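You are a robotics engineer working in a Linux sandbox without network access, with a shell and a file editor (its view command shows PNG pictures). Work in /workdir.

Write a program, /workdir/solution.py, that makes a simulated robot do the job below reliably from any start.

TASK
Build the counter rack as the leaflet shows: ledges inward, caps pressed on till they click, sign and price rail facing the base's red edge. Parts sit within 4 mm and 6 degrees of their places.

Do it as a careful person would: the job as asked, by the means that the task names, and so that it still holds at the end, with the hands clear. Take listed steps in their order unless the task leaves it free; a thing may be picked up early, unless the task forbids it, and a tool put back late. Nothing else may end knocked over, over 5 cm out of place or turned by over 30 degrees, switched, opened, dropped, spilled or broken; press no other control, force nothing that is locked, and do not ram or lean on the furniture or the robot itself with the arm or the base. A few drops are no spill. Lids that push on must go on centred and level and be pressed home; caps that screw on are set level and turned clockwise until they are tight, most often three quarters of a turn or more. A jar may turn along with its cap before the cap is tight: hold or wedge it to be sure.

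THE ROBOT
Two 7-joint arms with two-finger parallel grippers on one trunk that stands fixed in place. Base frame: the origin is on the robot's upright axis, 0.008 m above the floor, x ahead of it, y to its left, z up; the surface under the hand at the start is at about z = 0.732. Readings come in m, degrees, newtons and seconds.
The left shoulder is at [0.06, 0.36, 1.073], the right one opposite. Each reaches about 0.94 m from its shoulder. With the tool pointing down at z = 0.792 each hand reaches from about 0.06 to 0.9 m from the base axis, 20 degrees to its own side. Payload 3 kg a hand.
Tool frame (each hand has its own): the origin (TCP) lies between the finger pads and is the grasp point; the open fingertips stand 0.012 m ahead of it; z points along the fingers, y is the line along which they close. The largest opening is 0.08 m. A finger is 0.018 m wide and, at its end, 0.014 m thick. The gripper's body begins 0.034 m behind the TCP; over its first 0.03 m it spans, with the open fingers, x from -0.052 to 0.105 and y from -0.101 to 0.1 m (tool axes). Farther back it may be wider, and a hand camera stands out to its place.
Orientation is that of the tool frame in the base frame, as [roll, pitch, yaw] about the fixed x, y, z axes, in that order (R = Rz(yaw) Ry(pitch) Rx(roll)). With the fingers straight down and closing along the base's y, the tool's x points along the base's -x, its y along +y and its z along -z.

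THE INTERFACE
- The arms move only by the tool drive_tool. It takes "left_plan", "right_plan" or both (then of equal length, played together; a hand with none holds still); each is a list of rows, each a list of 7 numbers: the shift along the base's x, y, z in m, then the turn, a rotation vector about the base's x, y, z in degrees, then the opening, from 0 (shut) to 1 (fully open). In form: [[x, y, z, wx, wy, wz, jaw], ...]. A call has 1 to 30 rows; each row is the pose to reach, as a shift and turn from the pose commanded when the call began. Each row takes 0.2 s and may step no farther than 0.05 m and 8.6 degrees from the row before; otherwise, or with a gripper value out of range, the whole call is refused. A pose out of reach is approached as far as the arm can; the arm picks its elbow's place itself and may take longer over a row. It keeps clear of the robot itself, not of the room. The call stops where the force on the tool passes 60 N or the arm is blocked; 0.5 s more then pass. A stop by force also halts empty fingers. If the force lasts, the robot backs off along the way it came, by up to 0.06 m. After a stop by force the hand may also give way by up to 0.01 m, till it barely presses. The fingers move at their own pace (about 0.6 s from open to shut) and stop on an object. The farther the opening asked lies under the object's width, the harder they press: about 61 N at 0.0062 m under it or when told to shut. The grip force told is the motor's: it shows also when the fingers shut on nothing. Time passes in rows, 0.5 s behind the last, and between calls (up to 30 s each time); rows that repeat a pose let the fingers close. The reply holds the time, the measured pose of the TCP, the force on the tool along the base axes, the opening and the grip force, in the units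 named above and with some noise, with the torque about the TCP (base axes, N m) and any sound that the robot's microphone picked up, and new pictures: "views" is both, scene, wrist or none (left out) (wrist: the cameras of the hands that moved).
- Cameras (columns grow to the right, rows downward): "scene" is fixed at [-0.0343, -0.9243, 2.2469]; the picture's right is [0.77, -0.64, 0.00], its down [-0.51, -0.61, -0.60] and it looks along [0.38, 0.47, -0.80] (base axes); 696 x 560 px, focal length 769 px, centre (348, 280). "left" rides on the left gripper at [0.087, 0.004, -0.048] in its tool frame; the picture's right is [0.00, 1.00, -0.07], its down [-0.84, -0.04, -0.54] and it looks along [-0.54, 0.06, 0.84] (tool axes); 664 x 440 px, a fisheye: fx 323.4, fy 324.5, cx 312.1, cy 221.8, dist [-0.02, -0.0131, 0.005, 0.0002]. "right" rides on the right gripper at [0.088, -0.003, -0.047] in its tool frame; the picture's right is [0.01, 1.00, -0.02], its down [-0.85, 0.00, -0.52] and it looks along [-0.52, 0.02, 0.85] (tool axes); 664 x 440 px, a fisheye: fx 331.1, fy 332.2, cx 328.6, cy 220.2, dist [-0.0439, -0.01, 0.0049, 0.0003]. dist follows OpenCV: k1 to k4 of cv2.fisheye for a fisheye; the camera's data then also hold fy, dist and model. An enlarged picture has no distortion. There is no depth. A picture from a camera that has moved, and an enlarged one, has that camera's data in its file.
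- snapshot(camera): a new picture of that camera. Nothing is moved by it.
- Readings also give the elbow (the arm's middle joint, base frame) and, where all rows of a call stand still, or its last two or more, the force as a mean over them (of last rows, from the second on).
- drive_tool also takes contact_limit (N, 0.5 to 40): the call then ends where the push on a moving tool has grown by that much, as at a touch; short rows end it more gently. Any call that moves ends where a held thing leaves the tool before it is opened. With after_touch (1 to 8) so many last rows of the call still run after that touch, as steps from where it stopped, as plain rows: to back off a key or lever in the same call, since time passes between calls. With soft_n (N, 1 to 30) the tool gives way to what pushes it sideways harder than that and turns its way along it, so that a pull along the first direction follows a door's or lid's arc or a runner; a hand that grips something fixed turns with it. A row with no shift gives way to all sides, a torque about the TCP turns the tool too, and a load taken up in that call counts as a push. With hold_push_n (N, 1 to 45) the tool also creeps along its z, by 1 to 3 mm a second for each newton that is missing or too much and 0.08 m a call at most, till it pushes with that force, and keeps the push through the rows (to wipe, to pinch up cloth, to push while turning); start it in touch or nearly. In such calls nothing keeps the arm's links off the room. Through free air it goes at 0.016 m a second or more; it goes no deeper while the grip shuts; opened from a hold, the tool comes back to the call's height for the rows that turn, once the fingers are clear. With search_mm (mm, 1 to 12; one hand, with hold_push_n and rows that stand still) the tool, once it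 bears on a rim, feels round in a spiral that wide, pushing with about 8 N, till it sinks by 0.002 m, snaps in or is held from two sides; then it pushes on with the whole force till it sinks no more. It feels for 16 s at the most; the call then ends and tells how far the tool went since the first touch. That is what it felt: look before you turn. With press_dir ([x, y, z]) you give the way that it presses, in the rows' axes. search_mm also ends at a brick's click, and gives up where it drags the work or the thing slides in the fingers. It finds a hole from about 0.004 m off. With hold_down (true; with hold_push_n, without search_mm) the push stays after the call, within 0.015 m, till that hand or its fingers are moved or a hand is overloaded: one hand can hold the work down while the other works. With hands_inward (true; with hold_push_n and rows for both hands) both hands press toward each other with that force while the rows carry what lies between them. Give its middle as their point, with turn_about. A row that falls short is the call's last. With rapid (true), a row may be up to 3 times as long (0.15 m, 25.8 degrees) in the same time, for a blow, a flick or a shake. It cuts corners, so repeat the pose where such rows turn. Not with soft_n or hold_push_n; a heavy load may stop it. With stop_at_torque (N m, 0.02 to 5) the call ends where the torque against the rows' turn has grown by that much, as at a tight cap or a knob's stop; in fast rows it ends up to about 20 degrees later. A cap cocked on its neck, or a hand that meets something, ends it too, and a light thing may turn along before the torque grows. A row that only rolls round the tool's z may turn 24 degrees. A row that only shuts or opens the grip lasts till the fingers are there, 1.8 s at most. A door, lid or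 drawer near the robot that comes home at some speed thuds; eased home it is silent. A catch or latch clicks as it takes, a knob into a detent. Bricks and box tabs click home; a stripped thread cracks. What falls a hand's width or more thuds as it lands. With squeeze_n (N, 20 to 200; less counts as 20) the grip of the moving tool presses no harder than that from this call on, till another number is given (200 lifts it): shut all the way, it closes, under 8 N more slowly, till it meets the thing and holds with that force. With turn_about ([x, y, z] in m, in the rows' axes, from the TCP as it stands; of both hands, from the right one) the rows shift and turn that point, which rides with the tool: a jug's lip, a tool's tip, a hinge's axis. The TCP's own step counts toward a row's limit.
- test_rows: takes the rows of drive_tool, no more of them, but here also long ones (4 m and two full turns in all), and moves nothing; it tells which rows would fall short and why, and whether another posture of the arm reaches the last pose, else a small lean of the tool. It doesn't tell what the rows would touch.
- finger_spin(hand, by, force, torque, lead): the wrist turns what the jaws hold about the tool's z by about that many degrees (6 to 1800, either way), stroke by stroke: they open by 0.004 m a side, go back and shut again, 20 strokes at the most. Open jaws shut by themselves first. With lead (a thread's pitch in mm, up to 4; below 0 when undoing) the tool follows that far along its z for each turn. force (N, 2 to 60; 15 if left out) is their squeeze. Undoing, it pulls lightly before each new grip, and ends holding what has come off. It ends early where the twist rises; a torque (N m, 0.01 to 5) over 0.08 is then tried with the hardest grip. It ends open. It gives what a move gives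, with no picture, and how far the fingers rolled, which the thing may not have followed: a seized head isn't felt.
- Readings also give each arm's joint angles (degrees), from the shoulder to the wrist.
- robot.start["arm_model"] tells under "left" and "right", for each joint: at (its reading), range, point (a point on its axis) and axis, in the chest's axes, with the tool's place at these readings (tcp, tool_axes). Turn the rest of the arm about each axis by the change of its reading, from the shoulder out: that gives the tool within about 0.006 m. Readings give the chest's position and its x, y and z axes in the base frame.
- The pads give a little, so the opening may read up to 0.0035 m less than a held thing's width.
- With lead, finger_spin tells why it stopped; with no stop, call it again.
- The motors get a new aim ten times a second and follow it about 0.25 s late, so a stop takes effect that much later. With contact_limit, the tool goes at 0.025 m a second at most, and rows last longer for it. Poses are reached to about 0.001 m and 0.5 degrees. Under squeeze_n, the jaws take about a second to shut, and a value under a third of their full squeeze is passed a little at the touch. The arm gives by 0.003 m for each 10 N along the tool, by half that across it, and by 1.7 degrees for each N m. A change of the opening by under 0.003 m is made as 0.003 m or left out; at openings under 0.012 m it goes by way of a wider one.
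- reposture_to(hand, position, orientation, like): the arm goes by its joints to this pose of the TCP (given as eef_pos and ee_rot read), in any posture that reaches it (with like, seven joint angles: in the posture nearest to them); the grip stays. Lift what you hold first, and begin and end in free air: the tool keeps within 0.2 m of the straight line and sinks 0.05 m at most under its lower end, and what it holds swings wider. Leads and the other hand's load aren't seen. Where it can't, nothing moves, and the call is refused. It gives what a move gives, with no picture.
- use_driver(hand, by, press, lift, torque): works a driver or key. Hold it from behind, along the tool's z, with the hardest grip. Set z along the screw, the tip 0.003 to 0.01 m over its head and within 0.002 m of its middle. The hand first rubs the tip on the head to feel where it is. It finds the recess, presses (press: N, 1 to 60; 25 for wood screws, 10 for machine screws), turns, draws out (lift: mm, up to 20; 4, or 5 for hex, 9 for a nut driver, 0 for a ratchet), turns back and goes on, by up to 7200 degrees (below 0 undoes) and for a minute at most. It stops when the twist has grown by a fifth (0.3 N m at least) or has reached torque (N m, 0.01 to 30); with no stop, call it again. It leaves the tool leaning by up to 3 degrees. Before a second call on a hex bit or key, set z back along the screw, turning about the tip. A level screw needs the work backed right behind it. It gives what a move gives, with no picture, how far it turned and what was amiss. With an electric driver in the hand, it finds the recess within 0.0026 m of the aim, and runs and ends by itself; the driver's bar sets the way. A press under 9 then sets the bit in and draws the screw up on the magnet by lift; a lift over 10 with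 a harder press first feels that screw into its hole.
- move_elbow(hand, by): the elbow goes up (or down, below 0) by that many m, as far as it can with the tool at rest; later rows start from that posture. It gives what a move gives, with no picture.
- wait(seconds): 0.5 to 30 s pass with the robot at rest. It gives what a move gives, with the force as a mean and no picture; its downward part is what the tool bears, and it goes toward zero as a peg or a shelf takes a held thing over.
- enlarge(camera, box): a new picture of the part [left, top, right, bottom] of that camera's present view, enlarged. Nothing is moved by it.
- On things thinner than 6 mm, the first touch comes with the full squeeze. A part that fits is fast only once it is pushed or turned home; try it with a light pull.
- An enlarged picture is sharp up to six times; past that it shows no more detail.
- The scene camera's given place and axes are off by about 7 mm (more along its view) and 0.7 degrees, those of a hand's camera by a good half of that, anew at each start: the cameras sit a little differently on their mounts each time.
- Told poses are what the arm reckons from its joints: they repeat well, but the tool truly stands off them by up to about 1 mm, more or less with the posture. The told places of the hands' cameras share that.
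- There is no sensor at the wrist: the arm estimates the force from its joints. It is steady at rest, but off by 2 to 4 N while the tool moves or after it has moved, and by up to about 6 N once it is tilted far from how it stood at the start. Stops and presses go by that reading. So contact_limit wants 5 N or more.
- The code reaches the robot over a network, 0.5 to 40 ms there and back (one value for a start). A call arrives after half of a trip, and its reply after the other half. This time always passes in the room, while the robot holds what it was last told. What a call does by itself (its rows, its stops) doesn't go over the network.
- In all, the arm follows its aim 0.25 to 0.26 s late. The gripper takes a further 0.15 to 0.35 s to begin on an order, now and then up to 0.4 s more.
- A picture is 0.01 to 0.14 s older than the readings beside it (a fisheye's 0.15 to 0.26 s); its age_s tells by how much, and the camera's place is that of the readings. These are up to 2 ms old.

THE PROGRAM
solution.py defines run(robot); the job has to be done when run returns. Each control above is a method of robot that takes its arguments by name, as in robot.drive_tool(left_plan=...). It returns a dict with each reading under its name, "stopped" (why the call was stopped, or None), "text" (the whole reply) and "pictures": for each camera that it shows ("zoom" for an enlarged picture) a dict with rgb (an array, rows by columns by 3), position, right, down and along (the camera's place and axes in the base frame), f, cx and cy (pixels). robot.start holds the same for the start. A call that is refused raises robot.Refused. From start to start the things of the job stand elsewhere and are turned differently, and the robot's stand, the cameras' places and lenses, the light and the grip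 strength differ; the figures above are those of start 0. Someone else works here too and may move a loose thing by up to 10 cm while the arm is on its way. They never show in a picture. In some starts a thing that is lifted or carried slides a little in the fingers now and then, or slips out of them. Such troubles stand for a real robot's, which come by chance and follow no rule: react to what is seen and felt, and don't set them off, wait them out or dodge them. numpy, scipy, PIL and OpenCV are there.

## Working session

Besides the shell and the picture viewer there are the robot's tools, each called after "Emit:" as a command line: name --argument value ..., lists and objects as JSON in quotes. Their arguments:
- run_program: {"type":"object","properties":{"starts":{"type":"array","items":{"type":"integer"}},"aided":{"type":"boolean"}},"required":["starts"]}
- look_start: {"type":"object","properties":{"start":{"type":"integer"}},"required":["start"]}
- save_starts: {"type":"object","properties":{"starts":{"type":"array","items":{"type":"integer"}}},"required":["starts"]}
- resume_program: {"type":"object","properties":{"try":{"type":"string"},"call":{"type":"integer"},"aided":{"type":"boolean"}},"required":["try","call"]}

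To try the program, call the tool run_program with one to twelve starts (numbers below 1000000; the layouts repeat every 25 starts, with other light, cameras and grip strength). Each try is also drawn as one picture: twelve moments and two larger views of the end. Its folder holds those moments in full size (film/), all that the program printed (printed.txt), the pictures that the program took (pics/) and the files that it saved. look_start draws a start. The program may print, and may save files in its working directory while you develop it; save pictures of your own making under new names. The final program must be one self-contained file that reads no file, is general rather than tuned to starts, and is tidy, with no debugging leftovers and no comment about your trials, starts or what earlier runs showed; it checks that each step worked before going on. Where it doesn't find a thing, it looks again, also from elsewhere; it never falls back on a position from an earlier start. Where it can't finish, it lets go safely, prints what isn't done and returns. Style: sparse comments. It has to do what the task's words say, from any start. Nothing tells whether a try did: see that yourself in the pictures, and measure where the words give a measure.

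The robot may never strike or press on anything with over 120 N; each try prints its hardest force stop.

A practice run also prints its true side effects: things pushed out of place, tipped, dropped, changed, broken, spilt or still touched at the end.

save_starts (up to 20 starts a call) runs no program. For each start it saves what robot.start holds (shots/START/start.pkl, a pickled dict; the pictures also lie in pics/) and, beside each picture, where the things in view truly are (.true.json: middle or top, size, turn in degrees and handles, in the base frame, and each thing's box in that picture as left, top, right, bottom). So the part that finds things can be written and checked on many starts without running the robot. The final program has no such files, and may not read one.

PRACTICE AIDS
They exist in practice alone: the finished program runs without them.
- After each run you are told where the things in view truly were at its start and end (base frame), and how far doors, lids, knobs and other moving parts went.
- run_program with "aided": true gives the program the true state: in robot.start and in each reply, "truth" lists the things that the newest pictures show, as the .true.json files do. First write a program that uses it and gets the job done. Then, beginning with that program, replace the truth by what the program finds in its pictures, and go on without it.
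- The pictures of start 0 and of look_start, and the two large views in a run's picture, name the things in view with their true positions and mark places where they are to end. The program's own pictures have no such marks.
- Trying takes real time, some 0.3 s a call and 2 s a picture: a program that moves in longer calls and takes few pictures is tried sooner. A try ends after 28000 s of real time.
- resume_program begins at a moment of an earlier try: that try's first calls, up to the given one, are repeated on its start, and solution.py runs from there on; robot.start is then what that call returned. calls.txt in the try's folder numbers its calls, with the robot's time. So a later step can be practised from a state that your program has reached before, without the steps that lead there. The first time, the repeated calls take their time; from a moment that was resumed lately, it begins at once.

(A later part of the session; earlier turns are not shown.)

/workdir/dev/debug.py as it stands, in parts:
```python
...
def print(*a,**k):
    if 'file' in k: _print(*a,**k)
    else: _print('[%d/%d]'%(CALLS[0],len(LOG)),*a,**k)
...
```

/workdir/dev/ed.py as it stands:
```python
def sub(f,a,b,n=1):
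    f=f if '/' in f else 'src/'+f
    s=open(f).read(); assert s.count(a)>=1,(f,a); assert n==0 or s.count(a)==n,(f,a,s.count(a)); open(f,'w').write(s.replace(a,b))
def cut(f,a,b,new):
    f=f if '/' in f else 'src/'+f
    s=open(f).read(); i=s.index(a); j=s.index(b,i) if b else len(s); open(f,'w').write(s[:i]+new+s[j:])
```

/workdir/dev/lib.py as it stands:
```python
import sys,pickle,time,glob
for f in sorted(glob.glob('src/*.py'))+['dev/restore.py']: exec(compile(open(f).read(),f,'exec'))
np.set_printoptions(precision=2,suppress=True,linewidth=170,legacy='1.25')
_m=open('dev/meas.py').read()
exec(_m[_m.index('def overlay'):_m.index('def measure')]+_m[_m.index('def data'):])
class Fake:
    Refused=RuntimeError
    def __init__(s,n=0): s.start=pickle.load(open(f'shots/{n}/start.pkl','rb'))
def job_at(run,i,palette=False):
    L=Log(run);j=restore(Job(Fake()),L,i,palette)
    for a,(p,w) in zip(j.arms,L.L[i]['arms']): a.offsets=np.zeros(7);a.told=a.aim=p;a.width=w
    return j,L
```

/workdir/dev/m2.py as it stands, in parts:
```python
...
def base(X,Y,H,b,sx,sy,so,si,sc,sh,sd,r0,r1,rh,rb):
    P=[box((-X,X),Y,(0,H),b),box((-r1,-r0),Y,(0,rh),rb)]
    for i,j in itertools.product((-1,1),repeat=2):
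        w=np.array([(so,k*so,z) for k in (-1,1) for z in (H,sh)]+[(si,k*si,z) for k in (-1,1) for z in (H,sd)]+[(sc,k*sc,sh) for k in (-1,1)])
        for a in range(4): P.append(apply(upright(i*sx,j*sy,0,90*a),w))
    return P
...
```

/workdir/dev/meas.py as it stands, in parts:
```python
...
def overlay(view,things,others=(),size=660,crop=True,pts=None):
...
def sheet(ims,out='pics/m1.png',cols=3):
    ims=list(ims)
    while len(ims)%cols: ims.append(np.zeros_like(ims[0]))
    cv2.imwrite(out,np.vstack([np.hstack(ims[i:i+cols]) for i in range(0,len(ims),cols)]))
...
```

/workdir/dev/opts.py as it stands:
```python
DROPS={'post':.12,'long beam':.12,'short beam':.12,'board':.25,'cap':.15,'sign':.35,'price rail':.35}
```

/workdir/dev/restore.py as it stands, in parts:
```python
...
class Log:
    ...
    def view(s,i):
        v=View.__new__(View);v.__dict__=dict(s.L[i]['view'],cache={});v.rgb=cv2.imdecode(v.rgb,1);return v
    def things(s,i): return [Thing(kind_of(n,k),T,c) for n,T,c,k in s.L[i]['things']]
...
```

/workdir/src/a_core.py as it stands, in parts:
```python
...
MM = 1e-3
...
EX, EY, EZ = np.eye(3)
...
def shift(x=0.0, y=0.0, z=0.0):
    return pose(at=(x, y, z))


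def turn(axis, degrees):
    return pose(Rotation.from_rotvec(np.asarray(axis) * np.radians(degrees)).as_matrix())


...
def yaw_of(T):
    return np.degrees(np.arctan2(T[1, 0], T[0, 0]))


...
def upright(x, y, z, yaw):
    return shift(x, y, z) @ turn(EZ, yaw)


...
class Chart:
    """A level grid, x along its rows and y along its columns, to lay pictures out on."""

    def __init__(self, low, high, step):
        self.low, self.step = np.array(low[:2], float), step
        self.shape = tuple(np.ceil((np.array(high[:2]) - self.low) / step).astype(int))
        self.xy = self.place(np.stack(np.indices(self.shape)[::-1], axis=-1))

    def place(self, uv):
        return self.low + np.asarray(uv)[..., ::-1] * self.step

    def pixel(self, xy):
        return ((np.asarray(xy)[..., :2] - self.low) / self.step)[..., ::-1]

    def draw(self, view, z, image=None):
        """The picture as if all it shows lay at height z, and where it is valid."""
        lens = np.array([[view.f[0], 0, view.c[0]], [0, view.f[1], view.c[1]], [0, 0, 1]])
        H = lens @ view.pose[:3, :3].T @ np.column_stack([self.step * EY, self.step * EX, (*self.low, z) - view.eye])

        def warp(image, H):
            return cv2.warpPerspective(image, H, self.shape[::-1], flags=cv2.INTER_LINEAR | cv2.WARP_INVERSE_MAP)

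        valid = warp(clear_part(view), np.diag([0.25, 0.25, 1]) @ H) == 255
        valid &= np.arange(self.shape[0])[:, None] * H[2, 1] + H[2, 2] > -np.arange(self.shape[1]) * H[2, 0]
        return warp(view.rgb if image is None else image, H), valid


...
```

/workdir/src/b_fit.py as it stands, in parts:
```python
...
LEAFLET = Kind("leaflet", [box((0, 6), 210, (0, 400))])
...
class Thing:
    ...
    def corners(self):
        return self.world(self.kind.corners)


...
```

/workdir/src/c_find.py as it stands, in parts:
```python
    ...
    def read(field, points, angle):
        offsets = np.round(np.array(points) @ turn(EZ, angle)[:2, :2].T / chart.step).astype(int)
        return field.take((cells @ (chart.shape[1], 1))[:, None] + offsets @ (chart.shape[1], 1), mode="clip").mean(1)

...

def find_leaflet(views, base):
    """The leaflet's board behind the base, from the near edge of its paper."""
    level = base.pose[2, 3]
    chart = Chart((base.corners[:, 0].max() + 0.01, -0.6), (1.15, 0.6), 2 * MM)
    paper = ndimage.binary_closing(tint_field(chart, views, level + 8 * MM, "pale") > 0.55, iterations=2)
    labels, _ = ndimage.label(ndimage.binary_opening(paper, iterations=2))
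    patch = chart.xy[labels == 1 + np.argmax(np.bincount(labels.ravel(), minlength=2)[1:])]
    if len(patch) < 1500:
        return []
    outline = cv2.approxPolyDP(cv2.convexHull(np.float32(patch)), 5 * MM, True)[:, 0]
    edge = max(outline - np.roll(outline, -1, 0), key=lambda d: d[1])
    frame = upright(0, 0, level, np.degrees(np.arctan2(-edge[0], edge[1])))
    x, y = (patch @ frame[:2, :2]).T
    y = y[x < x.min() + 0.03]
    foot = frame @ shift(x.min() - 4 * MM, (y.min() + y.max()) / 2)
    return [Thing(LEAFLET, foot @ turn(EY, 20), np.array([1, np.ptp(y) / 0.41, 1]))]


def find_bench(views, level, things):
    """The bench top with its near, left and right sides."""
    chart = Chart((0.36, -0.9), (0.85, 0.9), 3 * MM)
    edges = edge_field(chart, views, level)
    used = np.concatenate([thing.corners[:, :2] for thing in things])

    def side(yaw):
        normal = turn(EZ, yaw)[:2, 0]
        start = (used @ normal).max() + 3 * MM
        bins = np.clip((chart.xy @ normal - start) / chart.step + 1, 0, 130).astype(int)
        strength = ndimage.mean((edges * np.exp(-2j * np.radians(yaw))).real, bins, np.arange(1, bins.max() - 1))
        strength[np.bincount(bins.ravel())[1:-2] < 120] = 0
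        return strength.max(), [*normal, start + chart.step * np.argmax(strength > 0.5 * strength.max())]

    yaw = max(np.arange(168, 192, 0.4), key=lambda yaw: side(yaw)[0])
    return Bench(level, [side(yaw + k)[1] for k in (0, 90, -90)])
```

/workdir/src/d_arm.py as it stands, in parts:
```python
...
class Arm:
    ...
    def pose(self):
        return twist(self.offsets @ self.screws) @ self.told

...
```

```bash
cd /workdir && cat dev/surv.py dev/restore.py dev/debug.py; cat data/surveys.txt | tr '\n' ' '; ls; ls tries 2>/dev/null | tail -30; cat dev/s.sh dev/p.sh dev/show.py
```

```text
# python3 dev/surv.py run... : offline survey on logged sweeps, compared with truth
exec(open('dev/lib.py').read())
import io,os
NAMES={'shelf board':BOARD,'yellow header sign':SIGN,'green price rail':RAIL,'counter rack base':BASE,'long beam':LONG,'short beam':SHORT,'rack post':POST}
def sweep_of(L):
    n=next((i for i,e in enumerate(L.L) if 'sweep' not in e['by'] or (i and e['view']['hand']=='left' and L.L[i-1]['view']['hand']=='right')),len(L.L))
    V=[L.view(i) for i in range(n)]
    for v in V: v.correct(np.eye(4))
    return V
def truth_of(L):
    T=[]
    for c,ts in sorted(L.truth.items()):
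        if c>80: break
        for t in (ts['things'] if isinstance(ts,dict) else ts):
            if t['name'] in NAMES and not any(t['name']==u['name'] and np.allclose(t['centre'],u['centre'],atol=.004) for u in T): T.append(t)
    return T
def offline(run):
    L=Log(run);V=sweep_of(L);j=Job(Fake());j.sweep=lambda:V;j.inspect=lambda p,*a:best_views(V,next(t for t in j.loose if t.kind is POST),count=3)
    t0=time.process_time();out=io.StringIO()
    try:
        with contextlib.redirect_stdout(out): j.survey()
        err=''
    except Trouble as e: err=str(e)
    miss=[]
    for t in truth_of(L):
        d=min([np.linalg.norm((u.corners.min(0)+u.corners.max(0))[:2]/2-t['centre'][:2]) for u in j.things if u.kind is NAMES[t['name']]],default=1)
        if d>.007: miss.append((t['name'],round(d*1e3)))
    print(run,'%.0fs'%(time.process_time()-t0),err,'scale %.3f'%j.scale,'lost',[t.kind.name for t in j.lost],'miss',miss if not err else len(miss),'bench',j.bench.sides[:,2].round(3),' '.join(l.split()[1][:2]+l.split()[-1][1:] for l in out.getvalue().split('\n') if 'located' in l and float(l.split()[-1])<.8),flush=True)
    if not err and not j.lost and not miss: pickle.dump(dict(poses=[v.pose for v in V],level=j.bench.level,things=[(t.kind.name,t.pose,t.scale,len(t.kind.skin)) for t in j.things]),open(f'data/surv_{run}.pkl','wb'))
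    return j,V,L
def cached(run):
    D=pickle.load(open(f'data/surv_{run}.pkl','rb'));V=sweep_of(Log(run))
    for v,T in zip(V,D['poses']): v.pose,v.eye=T,T[:3,3]
    return V,[Thing(kind_of(n,k),T,c) for n,T,c,k in D['things']],D['level']
if __name__=='__main__' and 'surv' in sys.argv[0]:
    for r in sys.argv[1:]: offline(r)

import pickle
ALLK=[BASE,POST,LONG,SHORT,BOARD,CAP,RAIL,SIGN,LEAFLET,POST_STAND,POST_CUP,SIGN_STAND]
def kind_of(n,k): return min([K for K in ALLK if K.name==n],key=lambda K:abs(len(K.skin)-k))
class Log:
    def __init__(s,run):
        if 'start' not in run: run=run.replace('_','_start')
        D=pickle.load(open(f'/workdir/runs/{run}/log.pkl','rb'));s.L=D['log'];s.truth=dict(D['truth']);s.start=D.get('start')
    def view(s,i):
        v=View.__new__(View);v.__dict__=dict(s.L[i]['view'],cache={});v.rgb=cv2.imdecode(v.rgb,1);return v
    def things(s,i): return [Thing(kind_of(n,k),T,c) for n,T,c,k in s.L[i]['things']]
def seat_all(T,skip=None):
    R=Rack(next(t for t in T if t.kind is BASE))
    for seat in R.seats:
        try: P=seat.place()
        except AttributeError: break
        c=Thing(seat.kind,P,R.base.scale).centre
        seat.thing=next((t for t in T if t.kind is seat.kind and t is not skip and np.linalg.norm(t.centre-c)<.006),None)
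        seat.clicked=bool(seat.thing) and seat.kind is CAP
    return R
def restore(j,L,i,palette=True):
    from scipy.optimize import least_squares
    e=L.L[i];T=L.things(i);j.bench=Bench(*e['bench']);j.scale=T[0].scale
    for a in j.arms:
        a.crank,a.neck,a.sense=.088,.207,-a.side
        V=[x['view'] for x in L.L[22:] if x['view']['hand']==a.hand][:60]
        def res(x):
            D=[inv(v['pose'])@twist(x[6:]@v['screws'])@v['told']@twist(x[:6]) for v in V]
            return np.concatenate([np.append(d[:3,3],rotvec(d[:3,:3])) for d in D]+[x*1e-3])
        x=least_squares(res,np.zeros(13)).x;a.tune(twist(x[:6]),x[6:])
        if e['held'] is not None and e['view']['hand']==a.hand: a.held,a.grip,a.jaw=T[e['held']],e['grip'],0.0
    j.rack=seat_all(T,None if e['held'] is None else T[e['held']]);j.stock=T
    for n,P,Q in e['lost']:
        t=Thing(kind_of(n,0),P,j.scale);t.lost,t.taken_from=True,Q;T.append(t)
    j.sited=len(j.rack.things)>1 or apart(j.rack.base.pose,L.things(21)[0].pose)[0]>.03
    if j.sited:
        j.planned=finished_rack(j.rack.base.moved(j.rack.base.pose)).things[:-2];j.reserved=[j.planned[0].world(box(0.11,0.17,0.0))]
    j.palette=Palette([L.view(k) for k in range(20)],L.things(22),j.bench) if palette else True
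    return j


# ---- debug harness
import pickle,time,traceback
np.set_printoptions(precision=2,suppress=True,linewidth=170)
_run=run;LOG=[];VIEWS=[];JOB=[];CALLS=[0]
_init=Job.__init__
RESUME=None
def _i(self,robot):
    if RESUME: robot.start=dict(robot.start,pictures={h:robot._r.snapshot(camera=h)['pictures'][h] for h in HANDS})
    _init(self,robot);JOB.append(self)
    if RESUME: restore(self,Log(RESUME[0]),RESUME[1])
Job.__init__=_i
_look=Arm.look
def _l(self,*a,**k):
    v=_look(self,*a,**k);j=JOB[0]
    if len(LOG)==20:
        for e,w in zip(LOG,VIEWS): e['view'].update(pose=w.pose,eye=w.eye);w.cache={}
    d=dict(v.__dict__,cache={},blockers=[],rgb=cv2.imencode('.jpg',v.rgb,[cv2.IMWRITE_JPEG_QUALITY,97,cv2.IMWRITE_JPEG_SAMPLING_FACTOR,cv2.IMWRITE_JPEG_SAMPLING_FACTOR_444])[1])
    VIEWS.append(v) if len(VIEWS)<20 else 0
    LOG.append(dict(view=d,arms=[(a.pose,a.width) for a in j.arms],call=CALLS[0],by=[f.name for f in traceback.extract_stack()[-6:-1]],held=j.things.index(self.held) if self.held else None,grip=self.grip,
        lost=[(t.kind.name,t.pose,t.taken_from) for t in j.lost],bench=(j.bench.level,j.bench.sides),
        things=[(t.kind.name,t.pose,t.scale,len(t.kind.skin)) for t in j.things]))
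    return v
Arm.look=_l
class Spy:
    def __init__(self,robot): self._r=robot;self.start=robot.start;self.Refused=robot.Refused;self.f=open('trace.txt','w');self.truth=[];self.h='left'
    def __getattr__(self,name):
        def call(**k):
            r=getattr(self._r,name)(**k);CALLS[0]+=1
            h=self.h=k['hand'] if 'hand' in k else 'left' if 'left_plan' in k else 'right' if 'right_plan' in k else self.h
            extra=[l for l in r['text'].split('\n') if not l.startswith(('left_','right_','left joints','right joints','time_s','chest'))]
            if name!='enlarge': print(CALLS[0],name,r.get('time_s'),traceback.extract_stack()[-3].name,h,r.get(h+'_eef_pos'),r.get(h+'_contact_force'),r.get(h+'_gripper_width'),' '.join(extra)[:300],file=self.f)
            if 'heard' in r['text']: print('  HEARD',re.findall('heard.*',r['text']))
            if 'leant' in r['text']: print('  LEANT',re.findall('.*leant.*',r['text']))
            if r.get('truth'): self.truth.append((CALLS[0],r['truth']))
            return r
        return call
DROPS={}
DROP=[None,None];DICE=[];DROPPED=[]
_take=Fitter.take
def _t(self,arm,thing,grasp):
    if not DICE: DICE.append(np.random.default_rng(int(self.robot.start['pictures']['left']['rgb'].sum())%100000))
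    d=DICE[0];DROP[:]=None,thing
    if thing not in DROPPED and d.random()<DROPS.get(thing.kind.name,0): DROP[0]=int(d.integers(6,44))
    _take(self,arm,thing,grasp)
Fitter.take=_t
_drive=drive_arms
def drive_arms(robot,plans,**o):
    a=next(iter(plans));P=list(plans[a])
    if a.held and a.held is DROP[1] and DROP[0] is not None and not o and len(P):
        n=DROP[0];DROP[0]-=len(P)
        if DROP[0]<0:
            DROP[0]=None;DROPPED.append(a.held);P=(P+P[-1:]*3)[:n+3][:30];rows=a.rows(P)
            for r in rows[-3:]: r[6]=min(1,(a.width+.014)/.08)
            print('DROP',a.held.kind.name,n,a.held.moved(P[-2]@a.grip).centre)
            a.read(robot.drive_tool(**{a.hand+'_plan':rows}));a.aim=P[-1]
            return _drive(robot,{a:[a.aim]}) or 'regripped'
    return _drive(robot,plans,**o)
_print=print
def print(*a,**k):
    if 'file' in k: _print(*a,**k)
    else: _print('[%d/%d]'%(CALLS[0],len(LOG)),*a,**k)
def run(robot):
    spy=Spy(robot);t0=time.time();c0=time.process_time()
    try: _run(spy)
    except Exception: print(traceback.format_exc()[-1500:])
    pickle.dump(dict(log=LOG,truth=spy.truth),open('log.pkl','wb'));spy.f.close()
    _print(' '*3000,'\nreal %.0f cpu %.0f mem %d'%(time.time()-t0,time.process_time()-c0,__import__('resource').getrusage(0).ru_maxrss/1024))
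017_0 017_10 017_2 017_3 017_5 017_6 017_9 018_26 018_27 018_29 018_32 018_33 018_36 026_110 026_111 026_129 026_132 026_133 026_134 026_152 026_156 026_157 026_176 NOTES.md
data
dev
mk.sh
mont.py
pics
runs
shots
solution.py
src
start0
# summary of a run: sh dev/s.sh 016
for d in runs/$1_start*; do echo "== $d seated $(grep -c seated $d/printed.txt) $(grep 'seated sign' $d/printed.txt | tail -1 | grep -o 'tilt.*')"; grep -E "Setback|touch|pressed F|LEANT|Error|Trouble:|DROP|pass|tug|built|Not done" $d/printed.txt | grep -v "rail stands other" | cut -c1-${W:-90} | head -${2:-20}; done
# sh dev/p.sh 017_0 from to [t]: printed lines between two call numbers (t: trace too)
d=runs/$(echo $1 | sed 's/_/_start/')
( awk -F'[[/]' -v a=$2 -v b=$3 '$2>=a && $2<=b {print $2, $0}' $d/printed.txt | grep -v seated; [ -n "$4" ] && awk -v a=$2 -v b=$3 '$1>=a && $1<=b {$2="";$3="";$4="";print $1,$0}' $d/trace.txt ) | sort -s -n -k1,1 | cut -d' ' -f2- | cut -c1-${W:-140}
# python3 dev/show.py [kind] run:i,j run:k ...  -> pics/m1.png
exec(open('dev/lib.py').read())
import os
args=sys.argv[1:];name=None if ':' in args[0] else args.pop(0);ims=[];S=int(os.environ.get('S',440))
for a in args:
    r,ix=a.split(':');L=Log(r.replace('_','_start'))
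    for i in map(int,ix.split(',')):
        v=L.view(i);T=L.things(i)
        if name:
            t=min([t for t in T if t.kind.name.startswith(name)],key=lambda t:min(np.linalg.norm(t.centre-p[:3,3]) for p,w in L.L[i]['arms']))
            ims.append(overlay(v,[t],T,S,pts=t.corners))
        else: ims.append(cv2.resize(v.rgb[...,::-1],(S,S),interpolation=cv2.INTER_AREA))
sheet(ims,cols=int(os.environ.get('C',3)))
```

```bash
cd /workdir && : > dev/opts.py && ls runs | tr '\n' ' ' | cut -c1-1500; du -sh runs; df -h . | tail -1; grep -n "def sheet" -A12 dev/meas.py; grep -n "def overlay" -A20 dev/meas.py
cat > dev/leaf.py <<'E'
# leaflet as found in all logs
exec(open('dev/lib.py').read())
import os
for d in sorted(glob.glob('runs/0[12378]*_start*')):
    r=os.path.basename(d)
    if r[:3]<'017' or not os.path.exists(d+'/log.pkl'): continue
    L=Log(r)
    if len(L.L)<24 or 'sweep' not in L.L[0]['by']: continue
    T=[t for t in L.things(23) if t.kind is LEAFLET]
    n=int(r.split('start')[1])
    print(n%25,r,[(t.pose[:3,3].round(3),round(yaw_of(t.pose),1),round(t.scale[1],2)) for t in T])
E
export OMP_NUM_THREADS=1; python3 dev/leaf.py | sort -n
```

```text
002_start1 006_start1 008_start0 009_start10 009_start11 009_start2 009_start26 009_start3 009_start4 009_start5 009_start6 009_start7 009_start8 009_start9 010_start0 011_start0 013_start0 014_start0 014_start26 014_start4 014_start9 015_start0 016_start0 016_start10 016_start26 016_start9 017_start0 017_start10 017_start2 017_start3 017_start5 017_start6 017_start9 018_start10 018_start26 018_start27 018_start29 018_start32 018_start33 018_start36 019_start27 020_start27 021_start27 022_start27 023_start27 026_start110 026_start111 026_start129 026_start132 026_start133 026_start134 026_start152 026_start156 026_start157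 026_start176 027_start110 027_start129 027_start134 027_start157 027_start26 027_start33 027_start36 028_start111 028_start176 028_start50 028_start52 028_start53 028_start55 028_start56 029_start26 030_start26 031_start26 032_start152 032_start54 032_start57 032_start58 032_start59 032_start60 032_start61 
11G	runs
/dev/vda        252G   12G   70G  15% /
28:def sheet(ims,out='pics/m1.png',cols=3):
29-    ims=list(ims)
30-    while len(ims)%cols: ims.append(np.zeros_like(ims[0]))
31-    cv2.imwrite(out,np.vstack([np.hstack(ims[i:i+cols]) for i in range(0,len(ims),cols)]))
32-def measure(views,build,dims,poses,free,stages=(4,2,1,.6,.4,.4),dspread=2,fixed=(),tint=None):
33-    names=[k for k in dims if k not in fixed]; nd=len(names); nf=len(free)
34-    x=np.zeros(nd+nf*len(poses)+3*len(views))
35-    spread=np.array([dspread*MM]*nd+[(.01 if k<3 else .1) for k in free]*len(poses)+[.3*MM]*3*len(views))
36-    base=[v.pose.copy() for v in views]
37-    def get(x):
38-        d=dict(dims)
39-        for k,v in zip(names,x): d[k]+=v/MM
40-        Ts=[]
16:def overlay(view,things,others=(),size=660,crop=True,pts=None):
17-    ms=[Marks(view,t,[*things,*others],spacing=3) for t in things]
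18-    uv=np.concatenate([m.uv for m in ms]) if pts is None else view.project(pts)
19-    if crop and len(uv):
20-        lo,hi=uv.min(0)-12,uv.max(0)+12
21-    else: lo,hi=np.zeros(2),view.size
22-    k=size/max(hi-lo)
23-    im=cv2.warpAffine(view.rgb[...,::-1],np.array([[k,0,-lo[0]*k],[0,k,-lo[1]*k]]),(size,size),flags=cv2.INTER_CUBIC)
24-    for m in ms:
25-        for p,o,s in zip((m.uv-lo)*k,m.step,m.step):
26-            cv2.circle(im,tuple(np.round(p*8).astype(int)),6,(0,255,0) if o else (255,255,0) if s else (255,0,255),-1,cv2.LINE_AA,3)
27-    return im
28-def sheet(ims,out='pics/m1.png',cols=3):
29-    ims=list(ims)
30-    while len(ims)%cols: ims.append(np.zeros_like(ims[0]))
31-    cv2.imwrite(out,np.vstack([np.hstack(ims[i:i+cols]) for i in range(0,len(ims),cols)]))
32-def measure(views,build,dims,poses,free,stages=(4,2,1,.6,.4,.4),dspread=2,fixed=(),tint=None):
33-    names=[k for k in dims if k not in fixed]; nd=len(names); nf=len(free)
34-    x=np.zeros(nd+nf*len(poses)+3*len(views))
35-    spread=np.array([dspread*MM]*nd+[(.01 if k<3 else .1) for k in free]*len(poses)+[.3*MM]*3*len(views))
36-    base=[v.pose.copy() for v in views]
0 017_start0 [(array([ 0.93, -0.  ,  0.73]), -4.1, 1.09)]
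0 028_start50 [(array([ 0.93, -0.  ,  0.73]), -4.4, 1.1)]
1 018_start26 [(array([0.95, 0.  , 0.75]), 1.3, 1.11)]
1 027_start26 [(array([0.95, 0.  , 0.75]), 1.3, 1.11)]
1 028_start176 [(array([0.95, 0.  , 0.75]), 1.5, 1.1)]
2 017_start2 [(array([0.98, 0.07, 0.74]), 2.9, 1.07)]
2 018_start27 [(array([0.98, 0.07, 0.74]), 2.0, 1.08)]
2 028_start52 [(array([ 0.9 , -0.39,  0.74]), -8.8, 0.98)]
2 032_start152 [(array([0.98, 0.07, 0.74]), 2.2, 1.07)]
3 017_start3 [(array([0.99, 0.06, 0.74]), -3.6, 0.97)]
3 028_start53 [(array([1.  , 0.06, 0.74]), -3.9, 0.97)]
4 018_start29 [(array([0.91, 0.07, 0.74]), 1.8, 1.02)]
4 027_start129 [(array([0.91, 0.08, 0.74]), 1.3, 1.05)]
4 032_start54 [(array([ 0.88, -0.  ,  0.74]), 0.2, 2.9)]
5 017_start5 [(array([0.95, 0.18, 0.75]), 4.9, 1.11)]
5 028_start55 [(array([0.93, 0.  , 0.75]), 0.2, 2.89)]
6 017_start6 [(array([0.95, 0.15, 0.74]), 12.1, 1.06)]
6 028_start56 [(array([0.96, 0.16, 0.74]), 11.6, 1.06)]
7 018_start32 [(array([ 0.99, -0.03,  0.74]), 7.1, 0.95)]
7 027_start157 [(array([ 0.99, -0.03,  0.74]), 7.5, 0.96)]
7 032_start57 [(array([ 0.99, -0.03,  0.74]), 7.1, 0.95)]
8 018_start33 []
8 027_start33 [(array([ 0.94, -0.01,  0.74]), -0.4, 1.0)]
8 032_start58 [(array([ 0.94, -0.01,  0.74]), 0.0, 1.0)]
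9 017_start9 [(array([ 0.96, -0.11,  0.74]), 4.7, 1.07)]
9 027_start134 [(array([ 0.96, -0.11,  0.74]), 4.4, 1.08)]
9 032_start59 [(array([ 0.96, -0.11,  0.74]), 4.2, 1.09)]
10 017_start10 [(array([ 0.96, -0.09,  0.74]), -1.1, 1.09)]
10 018_start10 [(array([ 0.96, -0.09,  0.74]), -0.5, 1.09)]
10 027_start110 [(array([ 0.96, -0.09,  0.74]), -0.5, 1.09)]
10 032_start60 [(array([ 0.95, -0.09,  0.74]), -0.3, 1.09)]
11 018_start36 [(array([ 0.94, -0.16,  0.75]), 3.6, 1.14)]
11 027_start36 [(array([ 0.94, -0.17,  0.75]), 3.6, 1.14)]
11 028_start111 [(array([ 0.94, -0.16,  0.75]), 3.7, 1.11)]
11 032_start61 [(array([ 0.94, -0.16,  0.75]), 3.7, 1.1)]
```

```bash
cd /workdir && export OMP_NUM_THREADS=1; cat > dev/t.py <<'E'
exec(open('dev/lib.py').read())
ims=[]
for r in ('032_54','028_52','028_55','032_60'):
    L=Log(r);V=[L.view(i) for i in range(20)];T=L.things(23);lf=[t for t in T if t.kind is LEAFLET]
    for i in (5,15,4,13):
        ims.append(overlay(V[i],lf,T,330,crop=False))
sheet(ims,cols=4)
E
python3 dev/t.py
```

```text
(no output)
```

View /workdir/pics/m1.png

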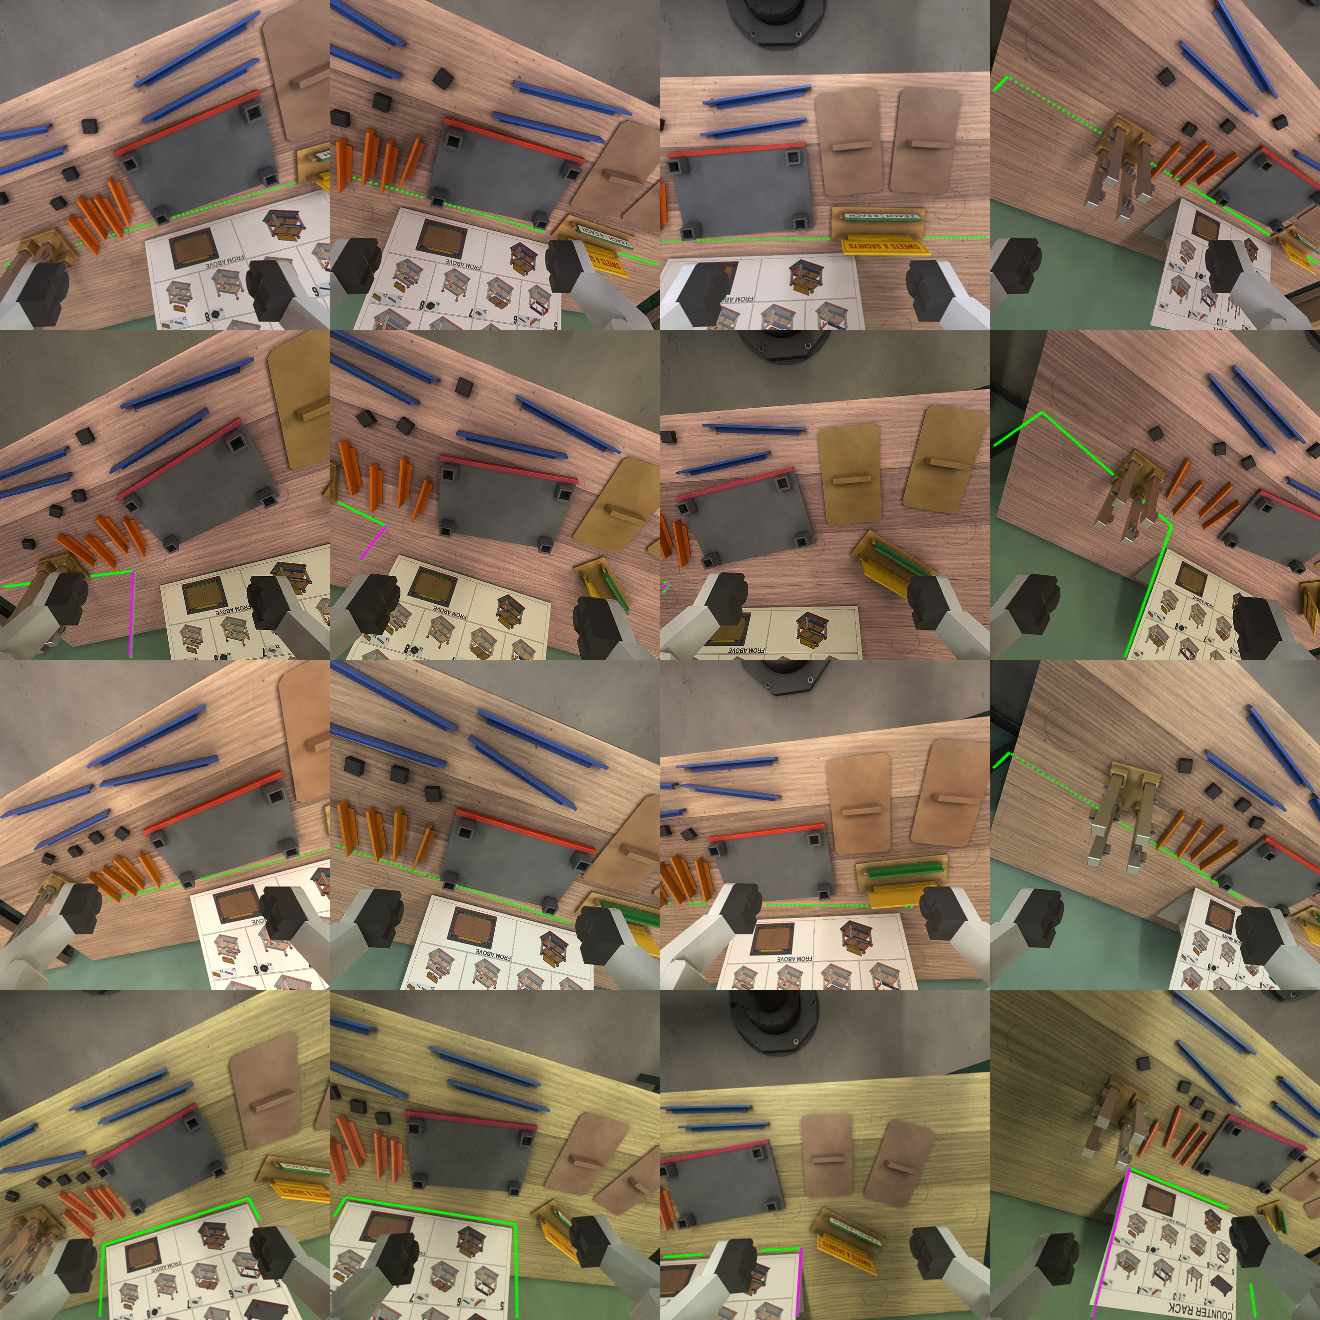

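View /workdir/start0/pics/000_scene.png

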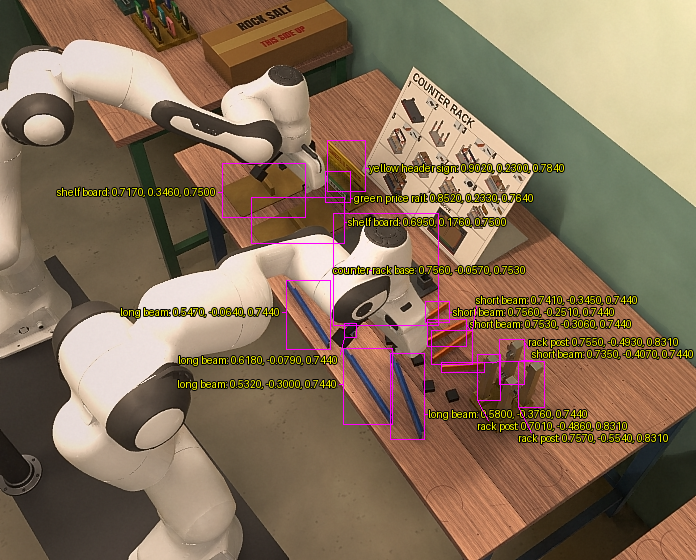

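```bash
cd /workdir && export OMP_NUM_THREADS=1; cp -r src data/src_bak5; cat dev/ed.py; cat > /tmp/e.py <<'E'
exec(open('dev/ed.py').read())
sub('a_core','''    """A level grid, x along its rows and y along its columns, to lay pictures out on."""

    def __init__(self, low, high, step):
        self.low, self.step = np.array(low[:2], float), step
''','''    """A grid that is level in its frame, x along its rows and y along its columns, to lay pictures out on."""

    def __init__(self, low, high, step, frame=np.eye(4)):
        self.low, self.step, self.frame = np.array(low[:2], float), step, frame
''')
sub('a_core','''        H = lens @ view.pose[:3, :3].T @ np.column_stack([self.step * EY, self.step * EX, (*self.low, z) - view.eye])
''','''        T = inv(view.pose) @ self.frame @ shift(*self.low, z)
        H = lens @ (T[:3, [1, 0, 3]] * (self.step, self.step, 1))
''')
cut('c_find','def find_leaflet','def find_bench','''def find_leaflet(views, base):
    """The leaflet's board behind the base: the leaning plane on which the views agree about its print."""
    greys = [np.log(np.float32(view.rgb).mean(2) + 12) for view in views]
    prints = [cv2.GaussianBlur(grey, (0, 0), 3) - cv2.GaussianBlur(grey, (0, 0), 12) for grey in greys]

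    def laid(foot, images):
        chart = Chart((0.01, -0.5), (0.22, 0.5), 4 * MM, foot @ turn(EY, -90))
        return np.array([np.where(valid, image, np.nan) for image, valid in map(chart.draw, views, [0] * len(views), images)])

    def agreement(foot):
        shades = np.nan_to_num(laid(foot, prints))
        return ndimage.gaussian_filter1d((shades.sum(0) ** 2 - (shades ** 2).sum(0)).sum(0), 30, mode="constant")

    feet = [upright(base.corners[:, 0].max() + x, 0, base.pose[2, 3], yaw) @ turn(EY, 20)
            for x in np.arange(-0.02, 0.22, 5 * MM) for yaw in range(-18, 19, 2)]
    foot = max(feet, key=lambda foot: agreement(foot).max())
    return foot, agreement(foot), laid(foot, greys), sorted(agreement(f).max() for f in feet[::7])


''')
E
python3 /tmp/e.py; cat > dev/t.py <<'E'
exec(open('dev/lib.py').read())
import warnings;warnings.simplefilter('ignore')
ims=[]
for r in ('032_54','028_52','028_55','032_60','028_56','027_33','028_53','032_57'):
    L=Log(r);V=[L.view(i) for i in range(20)];T=L.things(23)
    t0=time.time();foot,a,G,al=find_leaflet(V,T[0])
    print(r,foot[:3,3],round(yaw_of(foot)),a.max(),al[len(al)//2],al[-12],-.5+.004*a.argmax(),time.time()-t0)
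    im=np.nan_to_num(np.exp(np.nanmedian(G,0))-12).astype(np.uint8)
    im=cv2.cvtColor(cv2.resize(im,None,fx=2.6,fy=2.6),cv2.COLOR_GRAY2BGR)
    p=np.nan_to_num(np.exp(np.nanmedian(G,(0,1))))
    cv2.polylines(im,[np.int32(np.c_[np.arange(len(p))*2.6,137-p*.5])],False,(0,0,255))
    ims.append(im)
sheet(ims,cols=2)
E
python3 dev/t.py
```

```text
def sub(f,a,b,n=1):
    f=f if '/' in f else 'src/'+f
    s=open(f).read(); assert s.count(a)>=1,(f,a); assert n==0 or s.count(a)==n,(f,a,s.count(a)); open(f,'w').write(s.replace(a,b))
def cut(f,a,b,new):
    f=f if '/' in f else 'src/'+f
    s=open(f).read(); i=s.index(a); j=s.index(b,i) if b else len(s); open(f,'w').write(s[:i]+new+s[j:])Traceback (most recent call last):
  File "/tmp/e.py", line 2, in <module>
    sub('a_core','''    """A level grid, x along its rows and y along its columns, to lay pictures out on."""
    ~~~^^^^^^^^^^^^^^^^^^^^^^^^^^^^^^^^^^^^^^^^^^^^^^^^^^^^^^^^^^^^^^^^^^^^^^^^^^^^^^^^^^^^^^^^^^^^^^^^^^^^^^
    
    
    ...<5 lines>...
            self.low, self.step, self.frame = np.array(low[:2], float), step, frame
            ^^^^^^^^^^^^^^^^^^^^^^^^^^^^^^^^^^^^^^^^^^^^^^^^^^^^^^^^^^^^^^^^^^^^^^^
    ''')
    ^^^^
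  File "<string>", line 3, in sub
FileNotFoundError: [Errno 2] No such file or directory: 'src/a_core'
Traceback (most recent call last):
  File "/workdir/dev/t.py", line 6, in <module>
    t0=time.time();foot,a,G,al=find_leaflet(V,T[0])
                   ^^^^^^^^^^^
ValueError: not enough values to unpack (expected 4, got 1)
```

View /workdir/pics/m1.png

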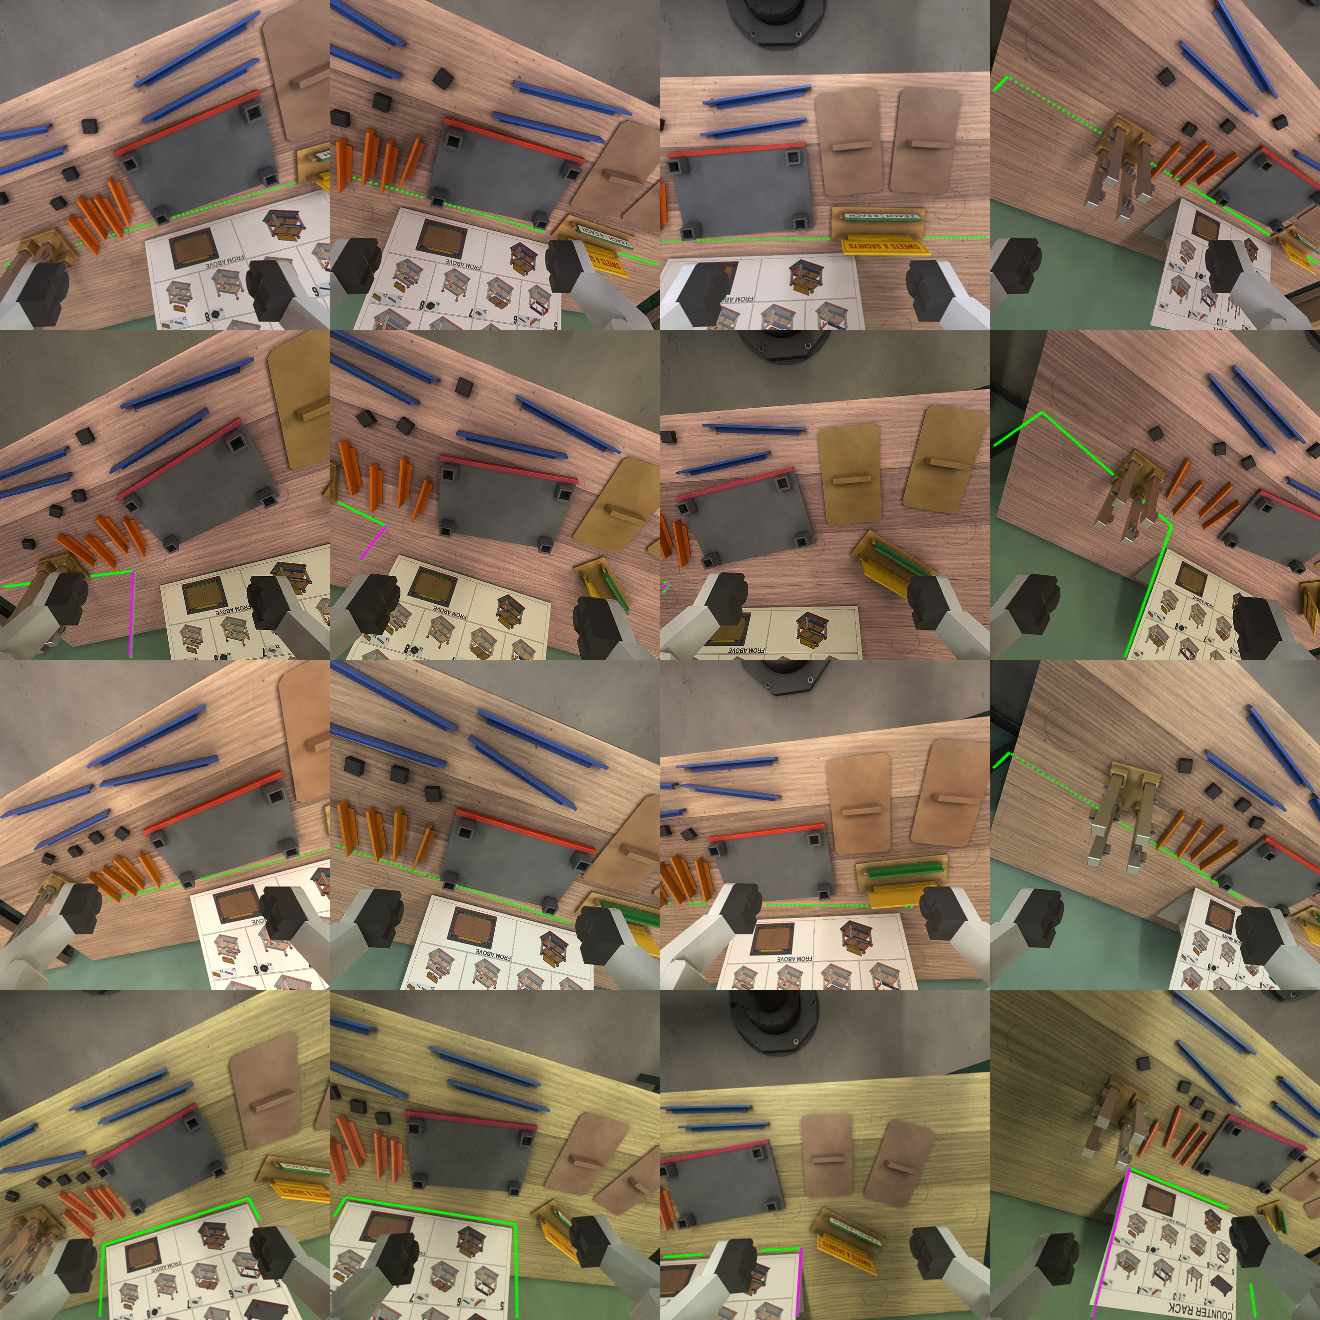

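```bash
cd /workdir && export OMP_NUM_THREADS=1; sed -i "s|else 'src/'+f|else 'src/'+f.replace('.py','')+'.py'|" dev/ed.py; python3 /tmp/e.py && python3 dev/t.py
```

```text
032_54 [0.92 0.   0.74] 2 24.923918 5.9184623 16.925234 0.14800000000000002 6.795157194137573
028_52 [1.   0.   0.74] 4 25.886662 7.2285767 18.49602 0.008000000000000007 6.558407783508301
028_55 [0.98 0.   0.75] 6 20.578175 6.111627 15.586412 0.22799999999999998 6.7828004360198975
032_60 [0.96 0.   0.74] 0 30.10041 11.849071 23.24374 -0.21599999999999997 6.717698812484741
028_56 [1.   0.   0.74] 12 22.578535 6.866224 14.592545 0.19600000000000006 6.494154214859009
027_33 [0.96 0.   0.74] -2 26.567879 9.149085 19.131046 0.09199999999999997 6.4615638256073
028_53 [1.01 0.   0.74] -4 24.285576 8.497848 17.70401 0.06800000000000006 6.6073384284973145
032_57 [1.   0.   0.74] 6 23.1695 5.4978223 16.447926 -0.008000000000000007 6.794142961502075
```

View /workdir/pics/m1.png

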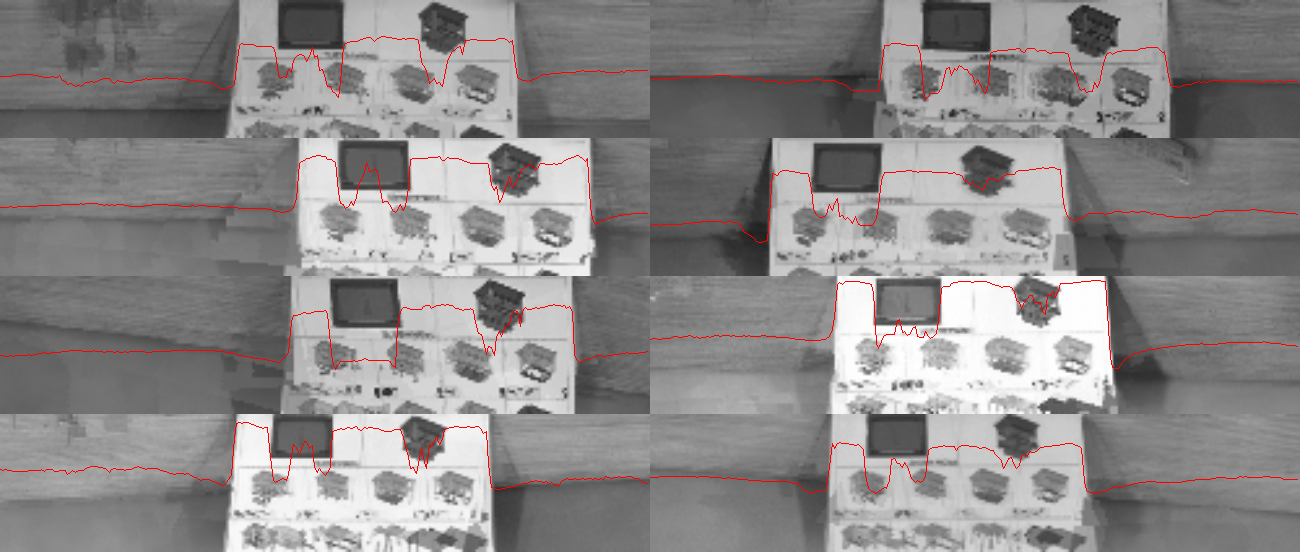

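```bash
cd /workdir && export OMP_NUM_THREADS=1; cat > dev/t.py <<'E'
exec(open('dev/lib.py').read())
import warnings;warnings.simplefilter('ignore')
from scipy.optimize import minimize
ims=[]
for r in ('032_54','028_52','028_55','032_60','028_56','027_33','028_53','032_57'):
    L=Log(r);views=V=[L.view(i) for i in range(20)];T=L.things(23)
    foot,a,G,al=find_leaflet(V,T[0])
    greys = [np.log(np.float32(view.rgb).mean(2) + 12) for view in views]
    prints = [cv2.GaussianBlur(grey, (0, 0), 2) - cv2.GaussianBlur(grey, (0, 0), 8) for grey in greys]
    def laid(foot, images,lo=.01,hi=.3):
        chart = Chart((lo, -0.5), (hi, 0.5), 4 * MM, foot @ turn(EY, -90))
        return np.array([np.where(valid, image, np.nan) for image, valid in map(chart.draw, views, [0] * len(views), images)])
    F=lambda x:upright(foot[0,3]+x[0]*MM*4,0,foot[2,3],yaw_of(foot)+x[1])@turn(EY,15+x[2])
    def ag(x):
        s=np.nan_to_num(laid(F(x),prints));return -(s.sum(0)**2-(s**2).sum(0)).sum()
    x=minimize(ag,np.zeros(3),method='Nelder-Mead',options=dict(initial_simplex=np.vstack([np.zeros(3),np.eye(3)*2]),xatol=.05,fatol=1)).x
    print(r,F(x)[:3,3],yaw_of(F(x)),15+x[2],T[0].scale)
    im=np.nan_to_num(np.exp(np.nanmedian(laid(F(x),greys,-.02,.5),0))-12).astype(np.uint8)
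    ims.append(cv2.resize(im,None,fx=1.3,fy=1.3))
sheet(ims,cols=4)
E
python3 dev/t.py; sh dev/p.sh 032_60 1215 1232 t;  sh dev/p.sh 032_57 1716 1728 t
```

```text
032_54 [0.91 0.   0.74] 1.4958724530960383 30.272118678107212 1.012063756396614
028_52 [0.99 0.   0.74] 2.5025294461825536 29.784632686578618 0.9610639340267724
028_55 [0.97 0.   0.75] 4.549045636213252 30.04891252209454 1.0166058591129157
032_60 [0.96 0.   0.74] -1.010333859940804 30.296612663106032 0.9656146636080469
028_56 [0.99 0.   0.74] 11.758378180747613 30.08392913652727 0.9847194997985711
027_33 [0.95 0.   0.74] -0.828294240763643 30.247422632931777 0.9404378030839758
028_53 [1.   0.   0.74] -4.2078030778964175 30.4502876568903 0.9826112155759009
032_57 [0.99 0.   0.74] 6.662180342392255 30.311296454608332 0.9650215168496016
1215    right [0.6116, -0.1887, 1.0646] [1.6, 0.8, -0.1] 0.0799
1216    right [0.4956, -0.3692, 1.0824] [2.5, 0.9, -1.2] 0.0799
1217    right [0.3805, -0.5497, 1.1001] [1.2, 2.3, -1.8] 0.0799
1218    left [0.5465, 0.4379, 1.0093] [0.8, -1.7, 1.6] 0.0125
1219    left [0.7136, 0.3262, 0.9173] [-0.2, -1.3, 1.8] 0.0125
1220    left [0.8794, 0.2156, 0.8265] [0.2, -0.8, 1.4] 0.0125
1221    left [0.8798, 0.2156, 0.8262] [0.3, -0.7, 1.9] 0.0125
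[1222/251]    confirm price rail 0.97 [-0.09  0.25] 0.01
[1223/251]   LEANT ['the left forearm leant on something, up to 13 N']
1223    left [0.8809, 0.2156, 0.8148] [-0.2, -1.5, 1.8] 0.0125 the left forearm leant on something, up to 13 N
[1224/251]   LEANT ['the left forearm leant on something, up to 26 N']
1224    left [0.8808, 0.2156, 0.8162] [-0.4, -1.7, 4.2] 0.0125 the left forearm leant on something, up to 26 N
[1225/251]   LEANT ['the left forearm leant on something, up to 37 N']
1225    left [0.8826, 0.2155, 0.8166] [-0.3, -1.6, 1.9] 0.0125 the left forearm leant on something, up to 37 N hardest press of base, trunk 
[1226/251]   LEANT ['the left forearm leant on something, up to 46 N']
1226    left [0.8809, 0.2154, 0.8151] [1.6, -2.9, 2.1] 0.0125 the left forearm leant on something, up to 46 N hardest press of base, trunk o
[1227/251]   LEANT ['the left forearm leant on something, up to 67 N']
1227    left [0.8854, 0.2149, 0.8171] [1.9, -2.3, 2.3] 0.0125 the left forearm leant on something, up to 67 N hardest press of base, trunk o
[1228/251]   LEANT ['the left forearm leant on something, up to 7 N']
[1228/251] Setback: the fingers missed a price rail
1228    left [0.8784, 0.2165, 0.8245] [0.8, -2.8, 2.2] 0.0125 the left forearm leant on something, up to 7 N hardest press of base, trunk or
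1229    left [0.8406, 0.2927, 0.9204] [0.2, -1.5, 1.1] 0.0125 hardest press of base, trunk or arm so far: 66 N stops so far: 1
1230    left [0.802, 0.3692, 1.0169] [1.0, -1.7, 1.9] 0.0125 hardest press of base, trunk or arm so far: 66 N stops so far: 1
1231    left [0.802, 0.3692, 1.0169] [1.0, -1.7, 1.8] 0.0799 hardest press of base, trunk or arm so far: 66 N stops so far: 1
1232    left [0.802, 0.3692, 1.0169] [1.0, -1.6, 1.8] 0.0799 hardest press of base, trunk or arm so far: 66 N stops so far: 1
1716    left [0.5368, 0.4208, 1.0418] [-0.4, 0.7, 1.2] 0.0801
1717    left [0.6933, 0.2914, 0.9834] [0.8, 2.1, 2.3] 0.0801
1718    left [0.8501, 0.1625, 0.925] [-0.4, 1.6, 3.2] 0.0801
1719    left [0.85, 0.1624, 0.8052] [0.6, 1.3, 2.5] 0.0801
1720    left [0.8501, 0.1623, 0.8056] [0.7, 1.6, 2.5] 0.0801
[1721/349]    confirm sign 0.96 [-0.07  0.19] 0.04
1722    left [0.8501, 0.1626, 0.7901] [1.8, 1.0, 3.0] 0.0341
1723    left [0.8499, 0.1616, 0.7888] [2.0, 1.6, 2.2] 0.0341
[1724/349]   LEANT ['the left forearm leant on something, up to 38 N']
1724    left [0.8541, 0.1611, 0.7765] [0.3, 2.4, 2.2] 0.0341 the left forearm leant on something, up to 38 N
[1725/349]   LEANT ['the left forearm leant on something, up to 38 N']
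[1725/349]    width 0.0 26.1
1725    left [0.8554, 0.1611, 0.7768] [0.0, 2.5, 2.4] 0.0 the left forearm leant on something, up to 38 N stops so far: 1 stopped in row 1 (
[1726/349]   LEANT ['the left forearm leant on something, up to 6 N']
1726    left [0.8548, 0.161, 0.7769] [-0.4, 2.2, 2.5] 0.0341 the left forearm leant on something, up to 6 N stops so far: 1
[1727/349]   LEANT ['the left forearm leant on something, up to 6 N']
[1727/349] Setback: the fingers missed a sign
1727    left [0.8503, 0.162, 0.8047] [0.6, 0.9, 0.2] 0.0341 the left forearm leant on something, up to 6 N stops so far: 1
1728    left [0.8117, 0.2301, 0.916] [2.6, 0.9, -0.4] 0.0341 stops so far: 1
```

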